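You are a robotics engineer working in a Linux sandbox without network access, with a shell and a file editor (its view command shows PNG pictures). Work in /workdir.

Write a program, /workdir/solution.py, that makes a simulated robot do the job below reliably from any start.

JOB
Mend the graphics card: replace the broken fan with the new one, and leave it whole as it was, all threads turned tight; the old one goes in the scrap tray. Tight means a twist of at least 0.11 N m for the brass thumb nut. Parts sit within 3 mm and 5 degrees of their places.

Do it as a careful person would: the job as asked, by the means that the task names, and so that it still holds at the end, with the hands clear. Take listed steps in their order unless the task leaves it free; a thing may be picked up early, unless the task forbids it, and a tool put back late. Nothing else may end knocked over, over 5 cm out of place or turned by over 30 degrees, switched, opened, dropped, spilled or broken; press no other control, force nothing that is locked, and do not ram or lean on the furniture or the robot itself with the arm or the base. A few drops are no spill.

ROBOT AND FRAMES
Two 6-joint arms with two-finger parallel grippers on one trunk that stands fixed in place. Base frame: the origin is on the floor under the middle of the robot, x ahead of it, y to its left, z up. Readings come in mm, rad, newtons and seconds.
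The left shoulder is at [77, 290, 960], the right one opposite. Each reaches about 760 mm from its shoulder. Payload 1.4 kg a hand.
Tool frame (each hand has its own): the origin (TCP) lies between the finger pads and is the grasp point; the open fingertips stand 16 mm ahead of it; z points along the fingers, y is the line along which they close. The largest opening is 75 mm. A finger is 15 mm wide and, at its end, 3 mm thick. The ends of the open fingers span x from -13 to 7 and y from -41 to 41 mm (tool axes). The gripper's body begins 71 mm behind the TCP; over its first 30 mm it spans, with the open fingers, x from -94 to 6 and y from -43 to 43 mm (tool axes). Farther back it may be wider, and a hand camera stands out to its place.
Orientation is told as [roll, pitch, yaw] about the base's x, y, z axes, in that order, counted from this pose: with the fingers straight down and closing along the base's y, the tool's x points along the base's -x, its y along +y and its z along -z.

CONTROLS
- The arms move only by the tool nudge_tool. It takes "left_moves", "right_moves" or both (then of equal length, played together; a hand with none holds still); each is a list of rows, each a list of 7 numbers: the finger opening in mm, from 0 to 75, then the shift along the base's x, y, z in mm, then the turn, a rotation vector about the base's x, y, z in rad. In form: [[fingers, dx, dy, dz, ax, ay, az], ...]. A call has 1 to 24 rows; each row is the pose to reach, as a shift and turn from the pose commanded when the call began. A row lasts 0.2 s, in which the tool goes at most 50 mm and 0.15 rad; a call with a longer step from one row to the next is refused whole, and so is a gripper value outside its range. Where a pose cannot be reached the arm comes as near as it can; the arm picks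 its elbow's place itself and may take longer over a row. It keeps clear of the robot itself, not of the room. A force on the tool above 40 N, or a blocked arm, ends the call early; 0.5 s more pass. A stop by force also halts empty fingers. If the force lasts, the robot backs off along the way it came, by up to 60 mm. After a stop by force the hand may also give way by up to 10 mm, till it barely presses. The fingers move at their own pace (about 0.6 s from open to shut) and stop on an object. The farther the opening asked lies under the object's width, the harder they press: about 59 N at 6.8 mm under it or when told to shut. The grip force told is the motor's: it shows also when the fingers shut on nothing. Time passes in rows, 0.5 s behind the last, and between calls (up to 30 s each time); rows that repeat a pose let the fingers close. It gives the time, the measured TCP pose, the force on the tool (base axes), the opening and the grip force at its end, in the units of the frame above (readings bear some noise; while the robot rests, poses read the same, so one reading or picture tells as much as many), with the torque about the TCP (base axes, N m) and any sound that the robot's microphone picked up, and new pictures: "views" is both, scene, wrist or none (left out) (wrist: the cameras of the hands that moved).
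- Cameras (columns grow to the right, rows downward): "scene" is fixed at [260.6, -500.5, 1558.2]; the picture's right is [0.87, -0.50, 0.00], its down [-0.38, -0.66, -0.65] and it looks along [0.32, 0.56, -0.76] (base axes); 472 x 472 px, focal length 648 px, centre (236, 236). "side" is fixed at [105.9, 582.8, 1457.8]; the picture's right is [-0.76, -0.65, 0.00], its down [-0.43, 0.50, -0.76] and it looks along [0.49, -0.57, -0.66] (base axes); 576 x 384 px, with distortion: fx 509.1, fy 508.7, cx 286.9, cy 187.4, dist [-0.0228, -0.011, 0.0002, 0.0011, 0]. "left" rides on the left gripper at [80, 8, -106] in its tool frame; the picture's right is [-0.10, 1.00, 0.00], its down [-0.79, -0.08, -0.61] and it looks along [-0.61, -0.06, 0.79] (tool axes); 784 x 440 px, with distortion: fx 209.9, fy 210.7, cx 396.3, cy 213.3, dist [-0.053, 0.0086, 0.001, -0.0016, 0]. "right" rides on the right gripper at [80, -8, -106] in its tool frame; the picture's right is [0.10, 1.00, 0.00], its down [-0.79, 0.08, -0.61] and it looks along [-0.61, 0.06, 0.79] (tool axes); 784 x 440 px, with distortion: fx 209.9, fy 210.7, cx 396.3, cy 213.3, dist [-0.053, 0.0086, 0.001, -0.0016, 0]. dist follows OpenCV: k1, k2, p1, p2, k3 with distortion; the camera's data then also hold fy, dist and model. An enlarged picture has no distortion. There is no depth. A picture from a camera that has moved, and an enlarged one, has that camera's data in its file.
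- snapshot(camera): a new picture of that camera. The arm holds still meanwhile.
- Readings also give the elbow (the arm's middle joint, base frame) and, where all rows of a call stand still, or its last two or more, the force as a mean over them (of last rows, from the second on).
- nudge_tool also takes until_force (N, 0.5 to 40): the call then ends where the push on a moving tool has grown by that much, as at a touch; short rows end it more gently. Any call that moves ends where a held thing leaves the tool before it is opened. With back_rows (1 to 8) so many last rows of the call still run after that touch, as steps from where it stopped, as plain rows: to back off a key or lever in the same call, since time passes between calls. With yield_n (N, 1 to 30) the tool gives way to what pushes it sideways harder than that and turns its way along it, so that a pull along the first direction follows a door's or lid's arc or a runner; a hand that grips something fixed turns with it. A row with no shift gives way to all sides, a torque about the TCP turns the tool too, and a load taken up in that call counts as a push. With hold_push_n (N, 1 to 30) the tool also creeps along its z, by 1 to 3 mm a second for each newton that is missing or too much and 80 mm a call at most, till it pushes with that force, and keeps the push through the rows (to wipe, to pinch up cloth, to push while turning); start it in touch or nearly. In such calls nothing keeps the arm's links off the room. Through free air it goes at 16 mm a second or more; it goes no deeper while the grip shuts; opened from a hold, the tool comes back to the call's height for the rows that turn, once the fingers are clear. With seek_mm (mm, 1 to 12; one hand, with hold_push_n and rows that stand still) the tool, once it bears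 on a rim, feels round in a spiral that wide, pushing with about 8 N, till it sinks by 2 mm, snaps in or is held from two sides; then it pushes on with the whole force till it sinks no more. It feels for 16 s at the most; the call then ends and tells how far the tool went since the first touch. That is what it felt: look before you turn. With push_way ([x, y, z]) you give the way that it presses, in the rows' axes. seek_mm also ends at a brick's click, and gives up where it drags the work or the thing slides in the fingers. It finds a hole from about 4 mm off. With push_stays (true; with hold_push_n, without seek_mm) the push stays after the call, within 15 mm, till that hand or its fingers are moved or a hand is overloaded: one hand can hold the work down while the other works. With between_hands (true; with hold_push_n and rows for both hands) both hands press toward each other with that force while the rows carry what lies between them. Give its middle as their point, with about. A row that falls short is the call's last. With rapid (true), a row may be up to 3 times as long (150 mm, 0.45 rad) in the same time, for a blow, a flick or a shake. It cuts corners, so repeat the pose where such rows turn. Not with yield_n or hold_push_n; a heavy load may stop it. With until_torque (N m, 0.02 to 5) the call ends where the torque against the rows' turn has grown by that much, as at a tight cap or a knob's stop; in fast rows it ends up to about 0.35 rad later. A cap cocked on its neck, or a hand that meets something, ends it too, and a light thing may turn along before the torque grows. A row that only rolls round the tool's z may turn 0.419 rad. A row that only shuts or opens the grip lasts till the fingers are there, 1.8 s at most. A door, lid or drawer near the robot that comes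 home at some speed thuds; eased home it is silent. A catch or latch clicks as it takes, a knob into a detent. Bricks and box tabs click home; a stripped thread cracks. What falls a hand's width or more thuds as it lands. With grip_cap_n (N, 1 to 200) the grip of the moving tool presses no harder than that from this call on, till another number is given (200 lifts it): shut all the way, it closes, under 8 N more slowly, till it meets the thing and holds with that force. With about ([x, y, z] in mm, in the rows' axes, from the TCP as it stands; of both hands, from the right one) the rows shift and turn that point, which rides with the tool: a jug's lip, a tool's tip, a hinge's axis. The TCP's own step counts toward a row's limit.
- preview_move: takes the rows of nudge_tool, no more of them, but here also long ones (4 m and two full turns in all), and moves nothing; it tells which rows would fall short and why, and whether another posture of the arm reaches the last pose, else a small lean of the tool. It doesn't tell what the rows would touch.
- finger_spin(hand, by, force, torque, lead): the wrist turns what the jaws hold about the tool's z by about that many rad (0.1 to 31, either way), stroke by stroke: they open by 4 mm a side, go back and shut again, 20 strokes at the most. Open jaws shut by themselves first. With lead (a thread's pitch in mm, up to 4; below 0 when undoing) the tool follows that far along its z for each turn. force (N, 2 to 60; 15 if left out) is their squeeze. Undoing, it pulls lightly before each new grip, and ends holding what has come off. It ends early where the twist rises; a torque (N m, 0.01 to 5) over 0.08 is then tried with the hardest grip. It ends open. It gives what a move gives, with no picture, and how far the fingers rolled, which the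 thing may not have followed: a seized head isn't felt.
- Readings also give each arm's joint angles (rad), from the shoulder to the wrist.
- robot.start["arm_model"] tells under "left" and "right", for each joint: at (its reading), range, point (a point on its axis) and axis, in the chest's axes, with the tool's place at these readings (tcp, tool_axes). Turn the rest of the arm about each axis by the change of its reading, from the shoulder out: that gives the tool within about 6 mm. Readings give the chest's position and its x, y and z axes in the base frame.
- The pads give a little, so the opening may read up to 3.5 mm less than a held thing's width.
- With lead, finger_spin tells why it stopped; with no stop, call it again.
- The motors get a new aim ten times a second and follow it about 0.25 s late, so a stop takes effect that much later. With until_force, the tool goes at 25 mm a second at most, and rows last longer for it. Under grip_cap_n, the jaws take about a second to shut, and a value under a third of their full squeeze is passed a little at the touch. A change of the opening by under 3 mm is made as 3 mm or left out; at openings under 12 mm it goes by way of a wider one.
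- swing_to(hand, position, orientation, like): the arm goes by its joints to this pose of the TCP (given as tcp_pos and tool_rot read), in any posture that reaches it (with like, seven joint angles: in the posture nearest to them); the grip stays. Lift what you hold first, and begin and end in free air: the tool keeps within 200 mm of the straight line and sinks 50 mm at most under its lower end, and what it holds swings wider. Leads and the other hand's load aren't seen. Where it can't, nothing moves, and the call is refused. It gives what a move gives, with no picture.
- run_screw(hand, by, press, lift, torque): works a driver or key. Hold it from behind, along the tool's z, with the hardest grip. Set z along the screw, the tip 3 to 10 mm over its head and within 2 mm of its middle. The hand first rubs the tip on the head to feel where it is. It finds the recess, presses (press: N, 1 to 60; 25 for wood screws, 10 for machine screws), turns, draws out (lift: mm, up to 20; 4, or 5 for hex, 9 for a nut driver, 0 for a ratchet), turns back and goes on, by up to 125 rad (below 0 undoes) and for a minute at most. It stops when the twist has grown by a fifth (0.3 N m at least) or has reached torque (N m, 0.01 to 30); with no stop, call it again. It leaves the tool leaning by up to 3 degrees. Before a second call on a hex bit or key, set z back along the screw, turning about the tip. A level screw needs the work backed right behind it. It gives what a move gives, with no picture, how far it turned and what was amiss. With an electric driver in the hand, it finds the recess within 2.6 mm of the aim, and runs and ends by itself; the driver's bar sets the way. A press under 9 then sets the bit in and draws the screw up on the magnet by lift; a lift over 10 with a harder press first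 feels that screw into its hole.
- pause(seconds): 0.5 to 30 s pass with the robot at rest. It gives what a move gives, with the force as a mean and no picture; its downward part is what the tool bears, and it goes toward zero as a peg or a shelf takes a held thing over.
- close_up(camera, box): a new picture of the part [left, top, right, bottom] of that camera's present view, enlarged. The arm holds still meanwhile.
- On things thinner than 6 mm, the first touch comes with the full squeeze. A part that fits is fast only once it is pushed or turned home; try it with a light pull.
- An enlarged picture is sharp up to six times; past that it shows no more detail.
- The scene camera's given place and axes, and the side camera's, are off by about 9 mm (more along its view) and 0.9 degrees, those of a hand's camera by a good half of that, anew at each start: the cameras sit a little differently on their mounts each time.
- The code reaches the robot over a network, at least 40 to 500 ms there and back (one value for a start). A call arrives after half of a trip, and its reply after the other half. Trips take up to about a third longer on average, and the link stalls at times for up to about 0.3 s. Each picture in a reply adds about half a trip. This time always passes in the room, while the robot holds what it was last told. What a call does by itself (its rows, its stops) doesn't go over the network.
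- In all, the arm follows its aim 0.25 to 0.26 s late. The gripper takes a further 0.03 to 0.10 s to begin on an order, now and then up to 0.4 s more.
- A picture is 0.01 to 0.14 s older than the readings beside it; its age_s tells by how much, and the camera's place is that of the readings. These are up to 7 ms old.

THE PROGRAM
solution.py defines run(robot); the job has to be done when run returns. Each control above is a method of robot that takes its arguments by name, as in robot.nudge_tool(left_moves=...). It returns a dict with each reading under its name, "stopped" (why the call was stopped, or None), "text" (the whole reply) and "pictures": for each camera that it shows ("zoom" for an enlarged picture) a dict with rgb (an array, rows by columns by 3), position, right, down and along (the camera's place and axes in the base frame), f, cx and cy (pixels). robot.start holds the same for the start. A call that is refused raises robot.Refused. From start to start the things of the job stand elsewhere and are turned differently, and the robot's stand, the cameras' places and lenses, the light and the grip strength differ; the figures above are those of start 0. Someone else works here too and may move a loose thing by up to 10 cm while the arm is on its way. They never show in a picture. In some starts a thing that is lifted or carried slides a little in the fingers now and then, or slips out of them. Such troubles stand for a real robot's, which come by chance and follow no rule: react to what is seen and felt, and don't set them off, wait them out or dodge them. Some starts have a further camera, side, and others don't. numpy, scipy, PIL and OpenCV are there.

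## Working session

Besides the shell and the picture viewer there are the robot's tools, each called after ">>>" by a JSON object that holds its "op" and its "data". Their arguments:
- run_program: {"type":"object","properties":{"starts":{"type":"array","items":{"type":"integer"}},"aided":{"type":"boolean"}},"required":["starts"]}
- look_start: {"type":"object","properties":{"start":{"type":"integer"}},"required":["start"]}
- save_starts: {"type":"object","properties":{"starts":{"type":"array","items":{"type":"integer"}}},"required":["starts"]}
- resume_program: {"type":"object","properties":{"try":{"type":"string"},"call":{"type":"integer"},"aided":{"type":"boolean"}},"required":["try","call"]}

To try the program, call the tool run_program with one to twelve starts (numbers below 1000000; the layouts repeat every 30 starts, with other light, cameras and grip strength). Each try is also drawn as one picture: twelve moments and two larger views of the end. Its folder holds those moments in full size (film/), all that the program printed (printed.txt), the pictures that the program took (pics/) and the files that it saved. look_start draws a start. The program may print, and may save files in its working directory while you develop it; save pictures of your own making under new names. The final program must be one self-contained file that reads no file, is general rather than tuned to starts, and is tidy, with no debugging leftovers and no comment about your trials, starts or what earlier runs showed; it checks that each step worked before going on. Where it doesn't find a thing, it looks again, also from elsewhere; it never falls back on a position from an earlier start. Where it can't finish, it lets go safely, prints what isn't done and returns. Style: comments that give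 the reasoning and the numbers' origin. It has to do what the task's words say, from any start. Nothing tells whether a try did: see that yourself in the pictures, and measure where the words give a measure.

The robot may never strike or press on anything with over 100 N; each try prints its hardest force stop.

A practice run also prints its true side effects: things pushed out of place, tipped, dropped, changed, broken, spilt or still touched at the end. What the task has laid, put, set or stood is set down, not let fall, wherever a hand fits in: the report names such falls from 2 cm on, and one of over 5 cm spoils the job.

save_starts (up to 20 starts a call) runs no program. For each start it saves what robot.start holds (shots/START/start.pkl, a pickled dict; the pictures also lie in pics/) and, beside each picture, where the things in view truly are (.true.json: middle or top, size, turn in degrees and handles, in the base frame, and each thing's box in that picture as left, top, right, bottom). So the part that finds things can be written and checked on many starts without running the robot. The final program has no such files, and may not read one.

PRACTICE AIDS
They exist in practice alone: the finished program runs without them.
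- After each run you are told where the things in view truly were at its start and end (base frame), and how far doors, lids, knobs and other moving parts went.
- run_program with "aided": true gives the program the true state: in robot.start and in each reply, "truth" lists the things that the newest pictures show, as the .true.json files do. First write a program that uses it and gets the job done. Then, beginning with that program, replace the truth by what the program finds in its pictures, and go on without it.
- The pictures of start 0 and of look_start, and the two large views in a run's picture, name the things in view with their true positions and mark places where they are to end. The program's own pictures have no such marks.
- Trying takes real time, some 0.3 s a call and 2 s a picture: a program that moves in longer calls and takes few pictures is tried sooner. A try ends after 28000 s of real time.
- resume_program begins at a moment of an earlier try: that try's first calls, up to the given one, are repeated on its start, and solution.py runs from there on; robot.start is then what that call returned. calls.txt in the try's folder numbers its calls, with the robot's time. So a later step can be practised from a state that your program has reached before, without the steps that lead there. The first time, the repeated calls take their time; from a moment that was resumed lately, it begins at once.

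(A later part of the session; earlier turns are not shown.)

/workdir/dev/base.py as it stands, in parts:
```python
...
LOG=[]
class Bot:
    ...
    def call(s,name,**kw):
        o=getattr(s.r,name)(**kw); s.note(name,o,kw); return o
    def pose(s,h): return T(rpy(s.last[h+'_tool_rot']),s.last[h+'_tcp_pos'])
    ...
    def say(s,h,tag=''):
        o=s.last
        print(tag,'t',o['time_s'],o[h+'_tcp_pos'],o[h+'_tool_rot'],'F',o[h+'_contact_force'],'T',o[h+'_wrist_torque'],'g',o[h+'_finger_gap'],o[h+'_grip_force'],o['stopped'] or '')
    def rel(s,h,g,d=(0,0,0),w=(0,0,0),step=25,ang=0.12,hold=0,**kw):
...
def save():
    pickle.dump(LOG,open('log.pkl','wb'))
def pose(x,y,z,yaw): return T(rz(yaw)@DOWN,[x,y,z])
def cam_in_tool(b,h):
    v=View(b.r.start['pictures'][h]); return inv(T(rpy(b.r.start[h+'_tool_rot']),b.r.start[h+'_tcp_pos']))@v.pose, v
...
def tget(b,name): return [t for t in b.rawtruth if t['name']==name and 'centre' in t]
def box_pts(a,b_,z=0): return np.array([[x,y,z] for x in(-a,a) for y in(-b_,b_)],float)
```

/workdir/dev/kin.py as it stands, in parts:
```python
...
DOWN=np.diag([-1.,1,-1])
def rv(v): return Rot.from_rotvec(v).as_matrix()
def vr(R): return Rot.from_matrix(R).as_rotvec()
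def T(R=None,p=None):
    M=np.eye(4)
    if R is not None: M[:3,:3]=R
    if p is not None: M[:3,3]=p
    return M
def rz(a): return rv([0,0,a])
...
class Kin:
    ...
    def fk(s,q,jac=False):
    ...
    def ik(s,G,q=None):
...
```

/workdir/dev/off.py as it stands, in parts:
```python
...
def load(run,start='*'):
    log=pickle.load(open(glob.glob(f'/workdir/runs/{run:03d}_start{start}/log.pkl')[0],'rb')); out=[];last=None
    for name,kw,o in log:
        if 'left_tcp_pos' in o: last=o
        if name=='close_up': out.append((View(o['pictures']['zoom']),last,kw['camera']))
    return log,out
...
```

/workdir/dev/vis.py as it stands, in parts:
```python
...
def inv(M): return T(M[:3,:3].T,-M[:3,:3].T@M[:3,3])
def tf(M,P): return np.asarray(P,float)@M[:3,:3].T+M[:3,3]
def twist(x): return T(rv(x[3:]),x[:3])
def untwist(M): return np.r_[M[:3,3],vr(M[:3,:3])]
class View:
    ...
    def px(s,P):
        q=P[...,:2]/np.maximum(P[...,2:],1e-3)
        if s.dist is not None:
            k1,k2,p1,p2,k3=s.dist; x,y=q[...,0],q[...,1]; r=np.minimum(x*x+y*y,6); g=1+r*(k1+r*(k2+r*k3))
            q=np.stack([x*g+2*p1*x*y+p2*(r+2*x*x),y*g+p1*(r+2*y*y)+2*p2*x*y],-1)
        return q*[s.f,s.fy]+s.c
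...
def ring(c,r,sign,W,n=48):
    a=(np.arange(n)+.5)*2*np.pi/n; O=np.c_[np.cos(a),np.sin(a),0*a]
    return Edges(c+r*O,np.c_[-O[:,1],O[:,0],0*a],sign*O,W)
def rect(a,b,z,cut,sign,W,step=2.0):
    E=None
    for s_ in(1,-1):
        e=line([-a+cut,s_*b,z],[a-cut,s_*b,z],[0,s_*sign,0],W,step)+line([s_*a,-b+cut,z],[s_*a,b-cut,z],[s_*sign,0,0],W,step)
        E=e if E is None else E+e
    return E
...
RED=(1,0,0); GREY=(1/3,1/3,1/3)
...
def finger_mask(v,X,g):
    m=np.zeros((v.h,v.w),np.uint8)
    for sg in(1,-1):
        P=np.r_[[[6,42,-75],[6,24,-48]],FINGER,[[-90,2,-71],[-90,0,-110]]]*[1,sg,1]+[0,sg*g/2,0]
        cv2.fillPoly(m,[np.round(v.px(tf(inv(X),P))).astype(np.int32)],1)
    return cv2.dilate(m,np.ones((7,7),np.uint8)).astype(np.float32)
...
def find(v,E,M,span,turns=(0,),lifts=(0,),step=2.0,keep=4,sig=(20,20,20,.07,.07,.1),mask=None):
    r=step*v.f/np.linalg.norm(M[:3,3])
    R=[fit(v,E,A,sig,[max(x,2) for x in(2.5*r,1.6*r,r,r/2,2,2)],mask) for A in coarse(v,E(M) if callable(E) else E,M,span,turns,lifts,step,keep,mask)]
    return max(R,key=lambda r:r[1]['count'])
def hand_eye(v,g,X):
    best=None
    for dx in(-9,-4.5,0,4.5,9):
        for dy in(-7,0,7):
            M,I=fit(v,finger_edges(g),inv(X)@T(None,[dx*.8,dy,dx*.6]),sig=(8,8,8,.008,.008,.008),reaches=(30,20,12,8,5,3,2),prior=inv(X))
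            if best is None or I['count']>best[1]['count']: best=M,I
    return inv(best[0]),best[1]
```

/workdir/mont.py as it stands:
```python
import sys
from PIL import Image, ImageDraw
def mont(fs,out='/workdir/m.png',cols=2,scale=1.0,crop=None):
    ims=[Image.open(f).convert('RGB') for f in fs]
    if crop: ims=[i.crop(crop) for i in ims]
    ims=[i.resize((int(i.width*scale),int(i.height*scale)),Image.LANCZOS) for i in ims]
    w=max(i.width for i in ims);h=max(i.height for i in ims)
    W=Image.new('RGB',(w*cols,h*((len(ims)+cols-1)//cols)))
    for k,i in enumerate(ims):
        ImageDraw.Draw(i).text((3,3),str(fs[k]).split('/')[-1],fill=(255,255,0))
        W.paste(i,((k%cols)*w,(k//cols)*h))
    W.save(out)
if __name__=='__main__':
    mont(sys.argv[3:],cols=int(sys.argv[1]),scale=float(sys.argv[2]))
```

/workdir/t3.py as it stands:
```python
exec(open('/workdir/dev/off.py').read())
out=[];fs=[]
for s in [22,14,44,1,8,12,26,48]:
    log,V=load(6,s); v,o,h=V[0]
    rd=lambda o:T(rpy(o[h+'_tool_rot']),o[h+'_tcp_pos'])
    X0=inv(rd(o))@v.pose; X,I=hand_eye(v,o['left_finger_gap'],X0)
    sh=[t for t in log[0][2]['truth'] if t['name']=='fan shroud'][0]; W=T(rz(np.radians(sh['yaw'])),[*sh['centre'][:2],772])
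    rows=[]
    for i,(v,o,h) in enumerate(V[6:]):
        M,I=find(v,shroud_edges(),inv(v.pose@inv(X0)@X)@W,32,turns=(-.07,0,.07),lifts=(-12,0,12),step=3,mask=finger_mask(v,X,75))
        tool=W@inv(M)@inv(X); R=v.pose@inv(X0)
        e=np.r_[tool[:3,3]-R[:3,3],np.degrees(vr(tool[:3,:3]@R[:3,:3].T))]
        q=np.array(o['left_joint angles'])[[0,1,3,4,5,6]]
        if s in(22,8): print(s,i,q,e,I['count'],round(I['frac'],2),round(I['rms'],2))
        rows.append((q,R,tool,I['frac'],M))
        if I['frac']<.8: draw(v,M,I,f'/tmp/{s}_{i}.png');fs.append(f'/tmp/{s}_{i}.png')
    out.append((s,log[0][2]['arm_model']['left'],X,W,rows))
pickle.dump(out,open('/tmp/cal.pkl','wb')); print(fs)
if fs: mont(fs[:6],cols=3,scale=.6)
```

View /workdir/m.png

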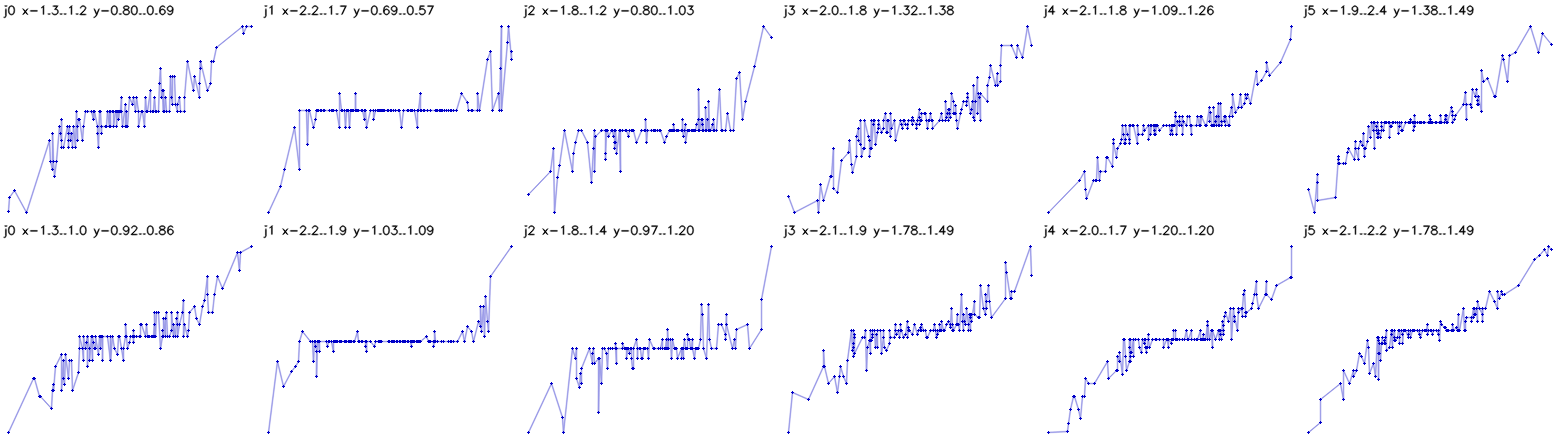

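```bash
cd /workdir; cat >> dev/vis.py <<'E'
def shroud_model(M):
    eye=inv(M)[:3,3]
    E=rect(79,29.5,0,5,1,RED)
    E=E[np.sum((eye-E.P)*E.O,1)<0]
    return E+ring([28,0,0],22.5,-1,RED,64)+ring([-28,0,0],22.5,-1,RED,64)
E
cat > dev/arm.py <<'E'
import itertools
BAND=np.radians([.3,1.2,.55,.5,.62,.57])
class Arm:
    def __init__(s,b,h):
        s.b=b;s.h=h;s.K=b.K[h];s.w=np.zeros(6);s.g=75.
        s.X0,s.wide=cam_in_tool(b,h); s.X=s.X0
    @property
    def P(s): return s.b.pose(s.h)
    @property
    def q(s): return np.array(s.b.last[s.h+'_joint angles'])[s.K.idx]
    @property
    def gap(s): return s.b.gap(s.h)
    def drive(s,dq,w_new,straight=False,**kw):
        q0=s.q; A=s.K.fk(q0+s.w); B=s.K.fk(q0+dq+w_new)
        o=s.b.rel(s.h,s.g,B[:3,3]-A[:3,3],vr(B[:3,:3]@A[:3,:3].T),**kw)
        mv=s.q-q0; w=dq+w_new-mv
        k=np.clip(abs(mv)/np.radians(1.5),0,.7)
        s.w=np.clip((1-k)*w+k*np.sign(mv)*BAND,-BAND-.012,BAND+.012)
        if o['stopped']: s.w=np.zeros(6)
        return o
    def move(s,G,**kw):
        q0=s.q; Gk=G@inv(s.P)@s.K.fk(q0); q,e=s.K.ik(Gk,q0)
        if e>3: print('UNREACHABLE',e)
        # direction in which each joint arrives
        back=Gk@twist(untwist(inv(Gk)@s.K.fk(q0))*min(1,10/(1e-6+np.linalg.norm(Gk[:3,3]-s.K.fk(q0)[:3,3])+60*np.linalg.norm(vr(Gk[:3,:3].T@s.K.fk(q0)[:3,:3])))))
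        d=q-s.K.ik(back,q)[0]
        return s.drive(q-q0,BAND*np.clip(d/.002,-1,1),**kw)
    def settle(s,G,tol=(.6,.6,1.,.8,.8,.8),point=(0,0,0),n=10,verbose=False):
        W=1/(np.array(tol)*[1,1,1,.01745,.01745,.01745])
        for it in range(n+1):
            P=s.P; e=np.r_[tf(G,point)-tf(P,point),vr(G[:3,:3]@P[:3,:3].T)]
            if verbose: print('    settle',(e*[1,1,1,57.3,57.3,57.3]).round(1),np.degrees(s.w).round(1))
            if abs(e*W).max()<1 or it==n: break
            J=s.K.fk(s.q,True)[1]; J[:3]+=np.cross(J[3:].T,P[:3,:3]@point).T; J*=W[:,None]; best=None
            for m in itertools.product((False,True),repeat=6):
                m=np.array(m)
                if not m.any(): continue
                x=np.linalg.lstsq(J[:,m],e*W,rcond=None)[0]
                c=np.sum((e*W-J[:,m]@x)**2)+np.sum((J[:,m]*.0012)**2)
                if best is None or c<best[0]: best=c,m,x
            dq=np.zeros(6);dq[best[1]]=best[2]; sg=np.sign(dq)
            s.drive(dq,sg*np.maximum(.85*BAND,sg*s.w))
        return it,abs(e*W).max()
    def relax(s): return s.drive(np.zeros(6),np.zeros(6))
    def grip(s,g,hold=3,**kw):
        s.g=g; return s.b.rel(s.h,g,hold=hold,**kw)
    def zoom(s,pts):
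        uv=s.wide.px(tf(inv(s.P@s.X),pts)); lo=np.maximum(uv.min(0),0);hi=np.minimum(uv.max(0),[s.wide.w,s.wide.h])
        o=s.b.call('close_up',camera=s.h,box=[int(x) for x in(*lo,*hi)]); LOG[-1][1]['X']=s.X
        return View(o['pictures']['zoom'])
    def calibrate(s):
        v=View(s.b.call('close_up',camera=s.h,box=[306,170,486,270])['pictures']['zoom'])
        s.X,I=hand_eye(v,s.gap,s.X0); print('hand-eye',I['frac'],I['rms'],untwist(s.X@inv(s.X0)).round(3))
    def see(s,W,model,pts,span=6,**kw):
        v=s.zoom(tf(W,pts)); C=s.P@s.X
        M,I=find(v,model,inv(C)@W,span,mask=finger_mask(v,s.X,s.gap),**kw); LOG[-1][1]['M']=M
        print('  see',(untwist(inv(W)@C@M)*[1,1,1,57.3,57.3,57.3]).round(1),I['count'],round(I['frac'],2),round(I['rms'],2))
        return C@M
E
cat > dev/e4.py <<'E'
def run(robot):
    np.set_printoptions(suppress=True,linewidth=150)
    b=Bot(robot); a=Arm(b,'left'); h='left'
    sh=tget(b,'fan shroud')[0]; psi=np.radians(sh['yaw']); W=T(rz(psi),[*sh['centre'][:2],772])
    try:
        a.move(pose(300,420,900,0)); a.calibrate()
        q1=-np.arctan2(W[1,3]-300,W[0,3]-60); yaw=-q1-psi
        pts=box_pts(95,45)
        a.move(W@pose(67,0,90,yaw)); W=a.see(W,shroud_model,pts,32,turns=(-.07,0,.07),lifts=(-12,0,12),step=3)
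        a.g=30
        a.move(W@pose(67,0,45,yaw)); print(a.settle(W@pose(67,0,45,yaw),verbose=True)); W=a.see(W,shroud_model,pts)
        a.move(W@pose(67,0,19,yaw)); print(a.settle(W@pose(67,0,19,yaw),verbose=True)); W=a.see(W,shroud_model,pts)
        print(a.settle(W@pose(67,0,19,yaw),verbose=True)); a.relax(); b.say(h)
        for k in range(3):
            o=b.call('finger_spin',hand=h,by=-6.0,lead=-0.8); b.say(h); print([l for l in o['text'].split('\n') if not l.startswith(('left_','right_','chest','time'))])
            W=a.see(W,shroud_model,pts); print('tool in card',untwist(inv(W)@a.P@T(DOWN)).round(2))
            if b.last['left_grip_force']>3: break
    finally: save()
E
cat dev/kin.py dev/vis.py dev/base.py dev/arm.py dev/e4.py > solution.py
```

```text
(no output)
```

>>> {"op": "run_program", "data": {"starts": [14], "aided": true}}

```text
start 14: the program ran to its end; ended at 185 s after 24 calls; force stops 0; side effects: gpu card is still touched; gpu shroud is still touched; picture: runs/008_start14/film.png
truly, at the start (base frame, mm): graphics card middle [384.0, 259.0, 760.0], turned -75.0 degrees; blue fan middle [381.0, 278.0, 764.0], turned -75.0 degrees; new fan middle [506.0, 125.0, 745.0], turned 113.0 degrees; fan shroud middle [389.0, 251.0, 763.0], turned -75.0 degrees; brass thumb nut middle [371.0, 316.0, 780.0], turned -75.0 degrees; brass thumb nut middle [406.0, 187.0, 780.0], turned -75.0 degrees; broken fan middle [396.0, 224.0, 764.0], turned -75.0 degrees; scrap tray top [375.0, -44.0, 744.0], turned 5.0 degrees; scrap tray middle [375.0, -44.0, 753.0], turned 5.0 degrees
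truly, at the end (base frame, mm): graphics card middle [386.0, 258.0, 760.0], turned -73.0 degrees; blue fan middle [384.0, 277.0, 764.0], turned -73.0 degrees; new fan middle [506.0, 125.0, 745.0], turned 113.0 degrees; fan shroud middle [392.0, 251.0, 763.0], turned -73.0 degrees; brass thumb nut middle [373.0, 315.0, 780.0], turned -73.0 degrees; brass thumb nut middle [411.0, 187.0, 780.0], turned -64.0 degrees; broken fan middle [400.0, 224.0, 764.0], turned -73.0 degrees; scrap tray top [375.0, -44.0, 744.0], turned 5.0 degrees; scrap tray middle [375.0, -44.0, 753.0], turned 5.0 degrees; leaflet middle [781.0, 115.0, 873.0], turned -83.0 degrees
hand-eye 0.89 0.16512333089453032 [-0.689  6.561 -6.155 -0.021  0.002  0.001]
  see [-4.2 -2.6  1.  -1.6  1.8  0.8] 240 0.96 0.14
    settle [ 4.7 -3.  -0.9 -0.8 -1.3  0.3] [-0.1  1.1  0.6 -0.9  0.5  0.7]
    settle [-1.4 -0.1  0.5 -0.2  0.2 -0.3] [ 0.   0.   0.  -0.5 -0.8  0.5]
    settle [-0.9  0.2  0.4 -0.   0.1 -0.1] [ 0.   0.   0.   0.7 -0.8 -0.7]
    settle [ 0.1 -0.4 -0.  -0.1 -0.2 -0.2] [ 0.  -0.   0.   0.5  0.   0. ]
(3, np.float64(0.7446989764646617))
  see [ 0.3  1.6  0.9  0.  -0.1  0.2] 232 0.95 0.14
    settle [ 3.  -1.4 -0.2 -0.3 -0.6 -0.1] [-0.1  1.2  0.5 -0.7 -0.5 -0.4]
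    settle [-2.   0.4  1.   0.2  0.6 -0.2] [ 0.   0.   0.  -0.4 -0.7 -0.1]
    settle [-2.5  0.5  1.   0.2  0.7 -0. ] [ 0.   0.   0.   0.9 -0.8 -0.5]
    settle [ 0.6 -0.9  0.1 -0.1 -0.1 -0.2] [ 0.   0.   0.   0.6 -0.1  0.4]
    settle [ 0.4 -0.6  0.1 -0.  -0.   0. ] [ 0.   0.   0.  -0.6 -0.7 -0.5]
(4, np.float64(0.993829693837398))
  see [ 1.4  0.9 -0.3  0.1 -0.1 -0.1] 208 0.91 0.16
    settle [ 1.5 -1.7 -0.1 -0.1 -0.1 -0.1] [ 0.   0.   0.  -0.6 -0.7 -0.5]
    settle [ 0.3 -0.8  0.1  0.1  0.2 -0.1] [ 0.   0.   0.  -0.7 -0.9  0.1]
    settle [-0.1 -0.6  0.2  0.2  0.3 -0.1] [ 0.   0.   0.  -0.7 -0.9  0. ]
(2, np.float64(0.9575532774268444))
 t 14.8 [407.4, 189.7, 790.6] [0.012, 0.03, -0.129] F [1.1, -0.9, -0.4] T [0.03, 0.01, 0.03] g 30.5 0.0 
 t 84.6 [413.0, 186.1, 786.2] [0.032, 0.004, 1.611] F [0.7, 0.2, 1.8] T [-0.06, 0.05, -0.05] g 75.0 0.0 
['fingers rolled: -0.262', 'strokes: 2']
  see [ 0.3  1.3 -2.8 -0.2 -0.2  1.1] 141 0.66 0.19
tool in card [71.04  2.13 17.41 -0.03  0.    2.88]
 t 150.4 [412.6, 187.3, 766.5] [0.067, -0.014, 1.85] F [-0.7, -0.3, 2.6] T [0.05, 0.0, -0.02] g 74.5 0.1 
['fingers rolled: -0.035', 'strokes: 2']
  see [ 0.6  1.3  0.1 -0.1  0.2  0.6] 198 0.66 0.15
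tool in card [69.71  0.73 -2.26 -0.02  0.06  3.11]
 t 185.3 [414.1, 188.4, 755.9] [0.084, -0.019, 1.859] F [1.8, 0.3, 5.2] T [0.13, 0.12, 0.03] g 66.4 13.5 the grip shut on nothing
['fingers rolled: 0.0', 'strokes: 0', 'stopped: the grip shut on nothing']
  see [ 1.2 -0.4  0.2  0.2  0.3 -0.3] 120 0.44 0.26
tool in card [ 68.25   3.58 -12.68  -0.02   0.09   3.13]
```

```bash
cd /workdir; cat runs/008_start14/printed.txt | head -50; python3 mont.py 2 0.8 $(ls runs/008_start14/pics/*zoom.png | tail -4)
```

```text
hand-eye 0.89 0.16512333089453032 [-0.689  6.561 -6.155 -0.021  0.002  0.001]
  see [-4.2 -2.6  1.  -1.6  1.8  0.8] 240 0.96 0.14
    settle [ 4.7 -3.  -0.9 -0.8 -1.3  0.3] [-0.1  1.1  0.6 -0.9  0.5  0.7]
    settle [-1.4 -0.1  0.5 -0.2  0.2 -0.3] [ 0.   0.   0.  -0.5 -0.8  0.5]
    settle [-0.9  0.2  0.4 -0.   0.1 -0.1] [ 0.   0.   0.   0.7 -0.8 -0.7]
    settle [ 0.1 -0.4 -0.  -0.1 -0.2 -0.2] [ 0.  -0.   0.   0.5  0.   0. ]
(3, np.float64(0.7446989764646617))
  see [ 0.3  1.6  0.9  0.  -0.1  0.2] 232 0.95 0.14
    settle [ 3.  -1.4 -0.2 -0.3 -0.6 -0.1] [-0.1  1.2  0.5 -0.7 -0.5 -0.4]
    settle [-2.   0.4  1.   0.2  0.6 -0.2] [ 0.   0.   0.  -0.4 -0.7 -0.1]
    settle [-2.5  0.5  1.   0.2  0.7 -0. ] [ 0.   0.   0.   0.9 -0.8 -0.5]
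    settle [ 0.6 -0.9  0.1 -0.1 -0.1 -0.2] [ 0.   0.   0.   0.6 -0.1  0.4]
    settle [ 0.4 -0.6  0.1 -0.  -0.   0. ] [ 0.   0.   0.  -0.6 -0.7 -0.5]
(4, np.float64(0.993829693837398))
  see [ 1.4  0.9 -0.3  0.1 -0.1 -0.1] 208 0.91 0.16
    settle [ 1.5 -1.7 -0.1 -0.1 -0.1 -0.1] [ 0.   0.   0.  -0.6 -0.7 -0.5]
    settle [ 0.3 -0.8  0.1  0.1  0.2 -0.1] [ 0.   0.   0.  -0.7 -0.9  0.1]
    settle [-0.1 -0.6  0.2  0.2  0.3 -0.1] [ 0.   0.   0.  -0.7 -0.9  0. ]
(2, np.float64(0.9575532774268444))
 t 14.8 [407.4, 189.7, 790.6] [0.012, 0.03, -0.129] F [1.1, -0.9, -0.4] T [0.03, 0.01, 0.03] g 30.5 0.0 
 t 84.6 [413.0, 186.1, 786.2] [0.032, 0.004, 1.611] F [0.7, 0.2, 1.8] T [-0.06, 0.05, -0.05] g 75.0 0.0 
['fingers rolled: -0.262', 'strokes: 2']
  see [ 0.3  1.3 -2.8 -0.2 -0.2  1.1] 141 0.66 0.19
tool in card [71.04  2.13 17.41 -0.03  0.    2.88]
 t 150.4 [412.6, 187.3, 766.5] [0.067, -0.014, 1.85] F [-0.7, -0.3, 2.6] T [0.05, 0.0, -0.02] g 74.5 0.1 
['fingers rolled: -0.035', 'strokes: 2']
  see [ 0.6  1.3  0.1 -0.1  0.2  0.6] 198 0.66 0.15
tool in card [69.71  0.73 -2.26 -0.02  0.06  3.11]
 t 185.3 [414.1, 188.4, 755.9] [0.084, -0.019, 1.859] F [1.8, 0.3, 5.2] T [0.13, 0.12, 0.03] g 66.4 13.5 the grip shut on nothing
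['fingers rolled: 0.0', 'strokes: 0', 'stopped: the grip shut on nothing']
  see [ 1.2 -0.4  0.2  0.2  0.3 -0.3] 120 0.44 0.26
tool in card [ 68.25   3.58 -12.68  -0.02   0.09   3.13]
```

View /workdir/m.png

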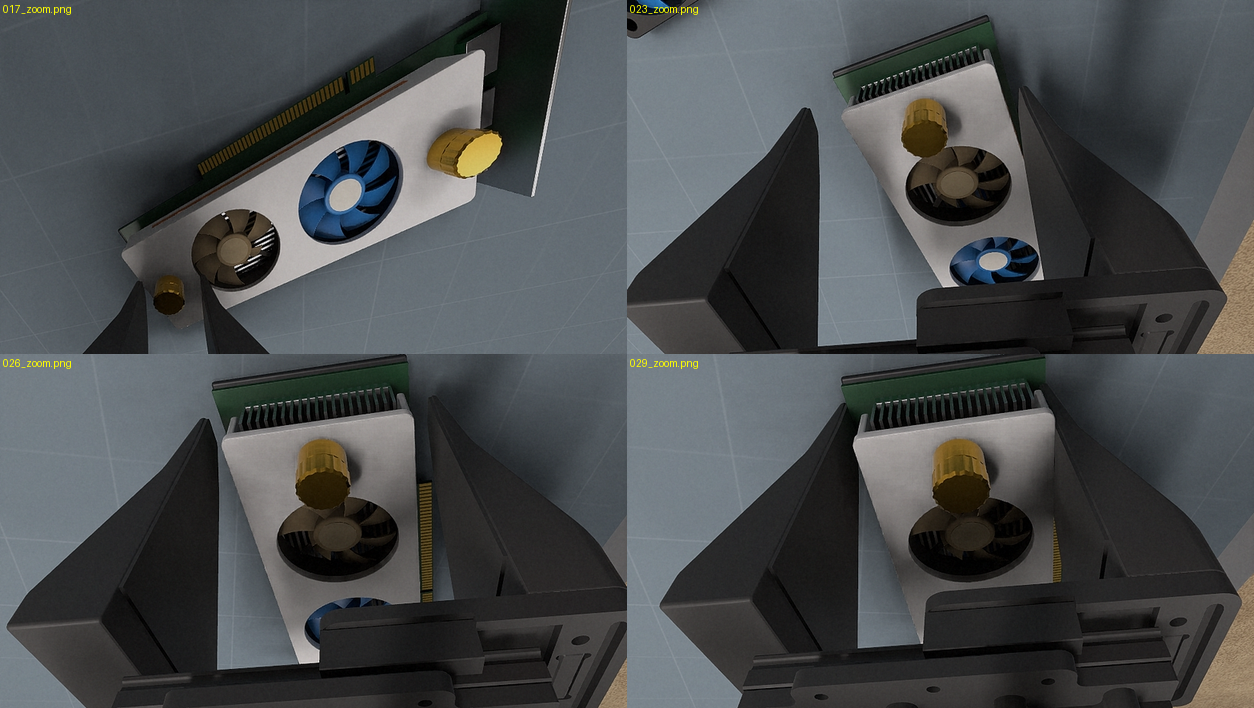

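```bash
cd /workdir; cat > t6.py <<'E'
exec(open('/workdir/dev/off.py').read())
log,_=load(8)
for n,kw,o in log:
    if n=='finger_spin': print(kw,'\n'.join(l for l in o['text'].split('\n') if not l.startswith(('right_','chest')))); print([k for k in o if not k.startswith(('left','right'))]);break
E
python3 t6.py; tail -8 runs/008_start14/calls.txt; ls runs/008_start14/film
```

```text
{'hand': 'left', 'by': -6.0, 'lead': -0.8} time_s: 84.6
left_tcp_pos: [413.0, 186.1, 786.2]
left_tool_rot: [0.032, 0.004, 1.611]
left_contact_force: [0.7, 0.2, 1.8]
left_mean force: [0.19, -0.22, 1.92]
left_wrist_torque: [-0.06, 0.05, -0.05]
left_finger_gap: 75.0
left_grip_force: 0.0
left_joint angles: [0.192, 0.583, 0.0, 1.885, 0.703, 1.56, 1.803]
left_elbow: [222.0, 269.1, 1180.0]
fingers rolled: -0.262
strokes: 2
['stopped', 'text', 'time_s', 'chest position', 'chest axes', 'fingers rolled', 'strokes', 'truth', 'pictures']
17 14.1 s nudge_tool
18 14.8 s nudge_tool
19 84.6 s finger_spin
20 84.6 s close_up
21 150.4 s finger_spin
22 150.4 s close_up
23 185.3 s finger_spin
24 185.3 s close_up
00_0s.png
01_6s.png
02_6s.png
03_12s.png
04_12s.png
05_85s.png
06_85s.png
07_150s.png
08_150s.png
09_185s.png
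10_185s.png
11_185s.png
```

View /workdir/runs/008_start14/film.png

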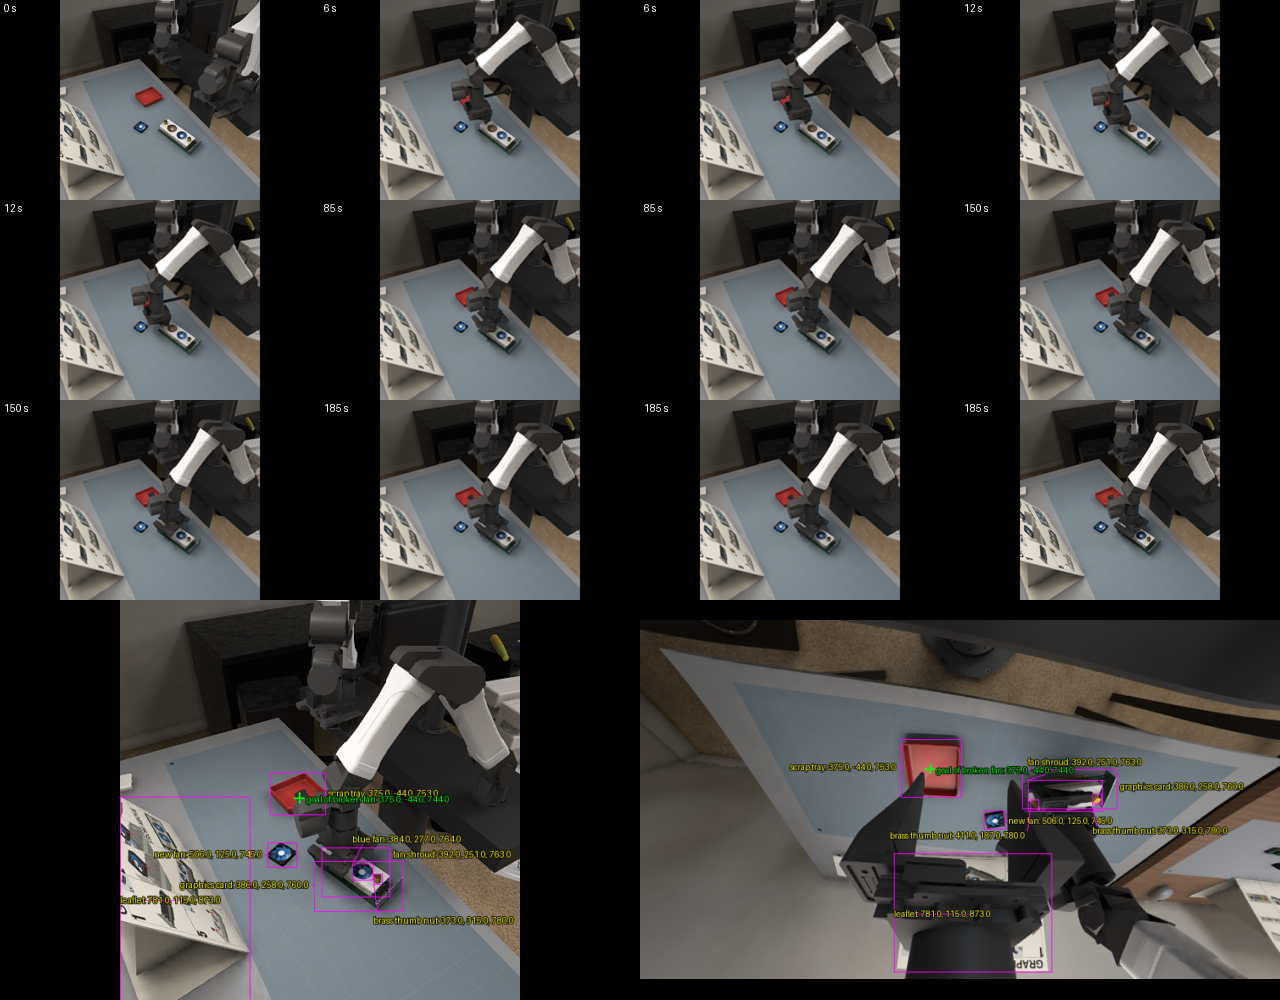

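```bash
cd /workdir; cat >> dev/arm.py <<'E'
    def path(s,poses,gaps=None,push=None,**kw):
        """rows through the given read poses with the friction lead of each joint"""
        q0=s.q; A=s.K.fk(q0+s.w); fix=inv(s.P)@s.K.fk(q0); q=q0; rows=[]; w=s.w.copy(); qs=[q0]
        for G in poses:
            q,e=s.K.ik(G@fix,q); qs.append(q)
            if e>3: print('UNREACHABLE',e)
        for i in range(1,len(qs)):
            w=np.clip(w+(qs[i]-qs[i-1])*3,-BAND,BAND)
            B=s.K.fk(qs[i]+w); rows.append([float(x) for x in(s.g if gaps is None else gaps[i-1],*(B[:3,3]-A[:3,3]),*vr(B[:3,:3]@A[:3,:3].T))])
        if gaps is not None: s.g=gaps[-1]
        o=s.b.call('nudge_tool',**{s.h+'_moves':rows},**kw)
        s.w=np.zeros(6) if o['stopped'] else np.clip(qs[-1]+w-s.q,-BAND-.02,BAND+.02)
        return o
    def turn(s,Ax,ang,rise=0,step=.11,**kw):
        """turn about the z axis of frame Ax"""
        n=int(np.ceil(abs(ang)/step)); parts=int(np.ceil(n/24)); P=s.P
        for idx in np.array_split(np.arange(1,n+1),parts):
            o=s.path([Ax@T(rz(ang*i/n),[0,0,rise*i/n])@inv(Ax)@P for i in idx],**kw)
            if o['stopped']: break
        return o
def extra(o): return [l for l in o['text'].split('\n') if not l.startswith(('left','right','chest','time'))]
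def tsay(b,*names):
    print('   truth',[(t['name'][:5],t['centre'],t['yaw'],t['tilt']) for n in names for t in tget(b,n)])
E
cat > dev/e4.py <<'E'
def run(robot):
    np.set_printoptions(suppress=True,linewidth=150)
    b=Bot(robot); a=Arm(b,'left'); h='left'
    sh=tget(b,'fan shroud')[0]; psi=np.radians(sh['yaw']); W=T(rz(psi),[*sh['centre'][:2],772])
    try:
        a.move(pose(300,420,900,0)); a.calibrate()
        q1=-np.arctan2(W[1,3]-300,W[0,3]-60); yaw=-q1-psi-1.3
        pts=box_pts(95,45)
        a.move(W@pose(67,0,90,yaw)); W=a.see(W,shroud_model,pts,32,turns=(-.07,0,.07),lifts=(-12,0,12),step=3)
        a.g=30
        a.move(W@pose(67,0,45,yaw)); a.settle(W@pose(67,0,45,yaw)); W=a.see(W,shroud_model,pts)
        a.move(W@pose(67,0,19,yaw)); a.settle(W@pose(67,0,19,yaw)); W=a.see(W,shroud_model,pts)
        a.settle(W@pose(67,0,19,yaw)); a.relax(); b.say(h)
        a.grip(0,hold=0); b.say(h)
        for k in range(6):
            o=a.turn(W@T(None,[67,0,0]),.1 if k<3 else .7,step=.05); b.say(h); print(extra(o))
            W=a.see(W,shroud_model,pts,turns=(-.1,0,.1)); tsay(b,'fan shroud','brass thumb nut')
    finally: save()
E
cat dev/kin.py dev/vis.py dev/base.py dev/arm.py dev/e4.py > solution.py
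```

```text
(no output)
```

>>> {"op": "run_program", "data": {"starts": [14], "aided": true}}

```text
start 14: the program ran to its end; ended at 36 s after 39 calls; force stops 0; side effects: gpu nut1 is still touched; picture: runs/009_start14/film.png
truly, at the start (base frame, mm): graphics card middle [384.0, 259.0, 760.0], turned -75.0 degrees; blue fan middle [381.0, 278.0, 764.0], turned -75.0 degrees; new fan middle [506.0, 125.0, 745.0], turned 113.0 degrees; fan shroud middle [389.0, 251.0, 763.0], turned -75.0 degrees; brass thumb nut middle [371.0, 316.0, 780.0], turned -75.0 degrees; brass thumb nut middle [406.0, 187.0, 780.0], turned -75.0 degrees; broken fan middle [396.0, 224.0, 764.0], turned -75.0 degrees; scrap tray top [375.0, -44.0, 744.0], turned 5.0 degrees; scrap tray middle [375.0, -44.0, 753.0], turned 5.0 degrees
truly, at the end (base frame, mm): graphics card middle [376.0, 250.0, 761.0], turned -68.0 degrees; blue fan middle [371.0, 269.0, 764.0], turned -68.0 degrees; new fan middle [506.0, 125.0, 745.0], turned 113.0 degrees; fan shroud middle [382.0, 243.0, 763.0], turned -68.0 degrees; brass thumb nut middle [357.0, 305.0, 781.0], turned -68.0 degrees; brass thumb nut middle [407.0, 181.0, 781.0], turned 58.0 degrees; broken fan middle [392.0, 217.0, 764.0], turned -68.0 degrees; scrap tray top [375.0, -44.0, 744.0], turned 5.0 degrees; scrap tray middle [375.0, -44.0, 753.0], turned 5.0 degrees; leaflet middle [781.0, 115.0, 873.0], turned -83.0 degrees
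hand-eye 0.89 0.16512333089453032 [-0.689  6.561 -6.155 -0.021  0.002  0.001]
  see [-4.9 -2.4  1.  -1.4  1.9  0.8] 254 0.98 0.13
  see [ 1.   1.2  0.4  0.1 -0.1  0.1] 246 0.97 0.13
  see [ 1.1 -0.   0.4  0.1  0.  -0. ] 221 0.95 0.12
 t 21.2 [406.9, 189.7, 790.3] [-0.023, 0.026, -1.424] F [0.2, 0.3, -0.6] T [0.04, 0.02, 0.06] g 30.5 0.1 
 t 22.1 [406.6, 189.5, 790.3] [-0.025, 0.026, -1.424] F [-1.9, 1.1, -0.3] T [0.07, -0.08, -0.03] g 14.6 50.0 
 t 23.1 [405.9, 190.4, 790.5] [-0.023, 0.031, -1.346] F [-4.9, 1.5, -0.5] T [0.04, 0.15, -0.17] g 14.6 49.9 
[]
  see [-1.1  0.2  0.3 -0.1  0.2  0.2] 223 0.97 0.13
   truth [('fan s', [389.0, 251.0, 763.0], -75.0, 0), ('brass', [371.0, 316.0, 780.0], -75.0, 0), ('brass', [406.0, 187.0, 780.0], -70.0, 0)]
 t 24.3 [405.6, 190.4, 790.7] [-0.017, 0.031, -1.263] F [-4.7, 2.2, 1.2] T [-0.04, 0.14, -0.11] g 14.6 50.0 
[]
  see [-0.1 -0.2  0.1  0.1 -0.   0. ] 222 0.97 0.15
   truth [('fan s', [389.0, 251.0, 763.0], -75.0, 0), ('brass', [371.0, 316.0, 780.0], -75.0, 0), ('brass', [406.0, 187.0, 780.0], -65.0, 0)]
 t 25.4 [405.7, 190.3, 790.7] [-0.016, 0.033, -1.178] F [-5.8, 3.6, 1.7] T [-0.15, 0.05, -0.1] g 14.6 50.3 
[]
  see [ 0.1  0.2  0.  -0.5 -0.  -0. ] 220 0.97 0.16
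   truth [('fan s', [389.0, 251.0, 763.0], -75.0, 0), ('brass', [371.0, 316.0, 780.0], -75.0, 0), ('brass', [406.0, 187.0, 780.0], -60.0, 0)]
 t 29.0 [405.9, 189.6, 791.0] [0.014, 0.042, -0.491] F [-5.1, 0.7, 1.0] T [-0.16, 0.21, -0.06] g 14.6 50.4 
[]
  see [ 0.4  0.6  0.2  0.1 -0.  -0.1] 211 0.95 0.16
   truth [('fan s', [389.0, 251.0, 763.0], -75.0, 0), ('brass', [371.0, 316.0, 780.0], -75.0, 0), ('brass', [406.0, 186.0, 780.0], -21.0, 0)]
 t 32.5 [406.9, 188.4, 790.6] [0.043, 0.03, 0.197] F [6.9, -0.8, -1.9] T [-0.3, 0.1, -0.11] g 14.6 49.5 
[]
  see [ 1.   1.4 -0.7  0.  -0.3 -0.5] 212 0.94 0.16
   truth [('fan s', [390.0, 251.0, 763.0], -75.0, 0), ('brass', [373.0, 316.0, 780.0], -75.0, 0), ('brass', [406.0, 186.0, 780.0], 19.0, 0)]
 t 36.1 [407.6, 183.2, 790.4] [0.063, 0.024, 0.88] F [5.5, -1.5, -2.6] T [-0.16, -0.29, -0.09] g 14.6 50.5 
[]
  see [ 5.2 -9.7 -0.3 -0.8 -0.1  7.3] 171 0.96 0.15
   truth [('fan s', [382.0, 243.0, 763.0], -68.0, 1), ('brass', [357.0, 305.0, 781.0], -68.0, 1), ('brass', [407.0, 181.0, 781.0], 58.0, 1)]
```

```bash
cd /workdir; sed -i 's/find(v,shroud_edges(),/find(v,shroud_model,/; s/if s in(22,8): print/if 0: print/' t3.py; python3 t3.py; cat > t4.py <<'E'
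exec(open('/workdir/dev/off.py').read())
from scipy.optimize import least_squares
out=pickle.load(open('/tmp/cal.pkl','rb'))
for name,use in [('offsets',dict()),('+base',dict(base=15)),('+base+grav',dict(base=15,g=.02)),('+base+grav+lash',dict(base=15,g=.02,l=.01))]:
  print('==',name);RR=[]
  for s,am,X,W,rows in out:
    K=Kin(am); qs=np.array([r[0] for r in rows]); dirs=np.r_[[np.zeros(6)],np.clip(np.diff(qs,axis=0)/.02,-1,1)]
    def grav(q):
        M,J=K.fk(q,True); A=J[3:].T; t=np.zeros(6); Ms=np.eye(4);P=[]
        for a,p,d in zip(K.ax,K.pt,q-K.at):
            P.append(tf(Ms,p));R=rv(a*d); Ms=Ms@T(R,p-R@p)
        for m,p,n in((1.2,P[2],2),(1.0,P[3],3),(1.0,tf(M,[-44,0,-130]),6)):
            for j in range(n): t[j]+=np.cross(p-P[j],[0,0,-9.81*m])@A[j]/1000
        return t
    rows=[(*r,d,grav(r[0]),inv(K.fk(r[0]))) for r,d in list(zip(rows,dirs))[1:] if r[3]>.85]
    def F(x):
        Wc=W@T(rz(x[8]),[x[6],x[7],0]); r=[]
        for q,R,tool,fr,M,d,g,iF in rows:
            P=T(None,x[18:21])@K.fk(q+x[:6]+np.r_[0,x[15:18],x[17],0]*g+x[21:27]*d)@iF@R@twist(x[9:15])
            r.append(untwist(inv(P@X@M)@Wc)/[.5,.5,.5,.003,.003,.003])
        return np.r_[np.concatenate(r),x[:6]/.04,x[6:8]/.3,x[8]/.005,x[9:12]/.7,x[12:15]/.005,x[15:18]/use.get('g',1e-6),x[18:21]/use.get('base',1e-4),x[21:27]/use.get('l',1e-6)]
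    r=least_squares(F,np.zeros(27),x_scale='jac',max_nfev=8);x=r.x;e=r.fun[:6*len(rows)].reshape(-1,6)*[.5,.5,.5,.172,.172,.172];RR.append(np.sqrt((e**2).mean(0)))
    if 'l' in use: print(s,'dq',np.degrees(x[:6]).round(1),'he',(x[9:15]*[1,1,1,57,57,57]).round(1),'comp',np.degrees(x[15:18]).round(1),'base',x[18:21].round(0),'lash',np.degrees(x[21:27]))
  print(np.mean(RR,0))
  if name=='offsets': print('fk vs reading',untwist(rows[-1][-1]@rows[-1][1]))
E
python3 t4.py
```

```text
['/tmp/12_6.png']
== offsets
[1.28 1.21 1.03 0.47 0.43 0.25]
fk vs reading [-0.89  0.32  0.11  0.   -0.   -0.  ]
== +base
[1.18 1.08 0.72 0.38 0.32 0.25]
== +base+grav
[1.08 0.88 0.73 0.32 0.28 0.25]
== +base+grav+lash
22 dq [ 0.5 -0.7 -0.3 -1.4  0.7 -0.3] he [ 2.  -0.3  2.2 -0.4 -0.6  0.2] comp [-0.1 -0.1  0.2] base [-7. -1. -4.] lash [-0.13  0.06 -0.06 -0.21 -0.3  -0.24]
14 dq [-0.1 -0.8 -0.4 -1.1 -0.7 -1.2] he [ 0.7  0.8 -0.   0.  -0.2 -0.1] comp [ 0.  -0.   1.2] base [-7. -1. -2.] lash [-0.18 -0.01 -0.05 -0.24 -0.16 -0.3 ]
44 dq [ 0.3 -0.6 -0.1 -1.3 -0.7 -0.4] he [ 1.3 -0.7 -0.1 -0.  -0.1  0.1] comp [ 0.  -0.1  1.1] base [-7.  4. -2.] lash [-0.14 -0.02 -0.02 -0.17 -0.08 -0.23]
1 dq [ 0.3 -0.9  0.6  1.2  0.1  1.2] he [ 0.7  1.   0.  -0.2 -0.1 -0.2] comp [ 0.  -0.1  1.4] base [ 6.  0. -1.] lash [-0.15 -0.04 -0.06 -0.24 -0.05 -0.2 ]
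8 dq [ 0.4 -0.4 -0.2 -1.3  1.2 -1. ] he [ 0.9 -0.4  0.5 -0.3 -0.3  0.3] comp [-0.  -0.1  1.1] base [-9. -1. -2.] lash [-0.16 -0.   -0.07 -0.14 -0.15 -0.05]
12 dq [-0.9  0.4  0.3  1.1 -1.5  1.6] he [-0.5 -1.3 -1.7  0.3  0.1 -1. ] comp [0.  0.1 0.4] base [4. 4. 3.] lash [-0.21 -0.22 -0.04 -0.24 -0.19 -0.07]
26 dq [ 0.5 -0.4 -0.1 -1.3  1.3 -0.9] he [-0.5 -0.2  0.6 -0.3 -0.2  0.2] comp [-0.  -0.   0.5] base [-9. -0. -3.] lash [-0.14 -0.01 -0.1  -0.2  -0.18 -0.07]
48 dq [ 0.5  0.2  0.8  0.5  1.7 -0.9] he [ 0.1 -0.4 -0.2 -0.3 -0.2  0.1] comp [-0.  -0.   0.9] base [ 5. -1.  3.] lash [-0.19 -0.06 -0.02 -0.13 -0.16 -0.26]
[0.61 0.53 0.58 0.29 0.24 0.14]
```

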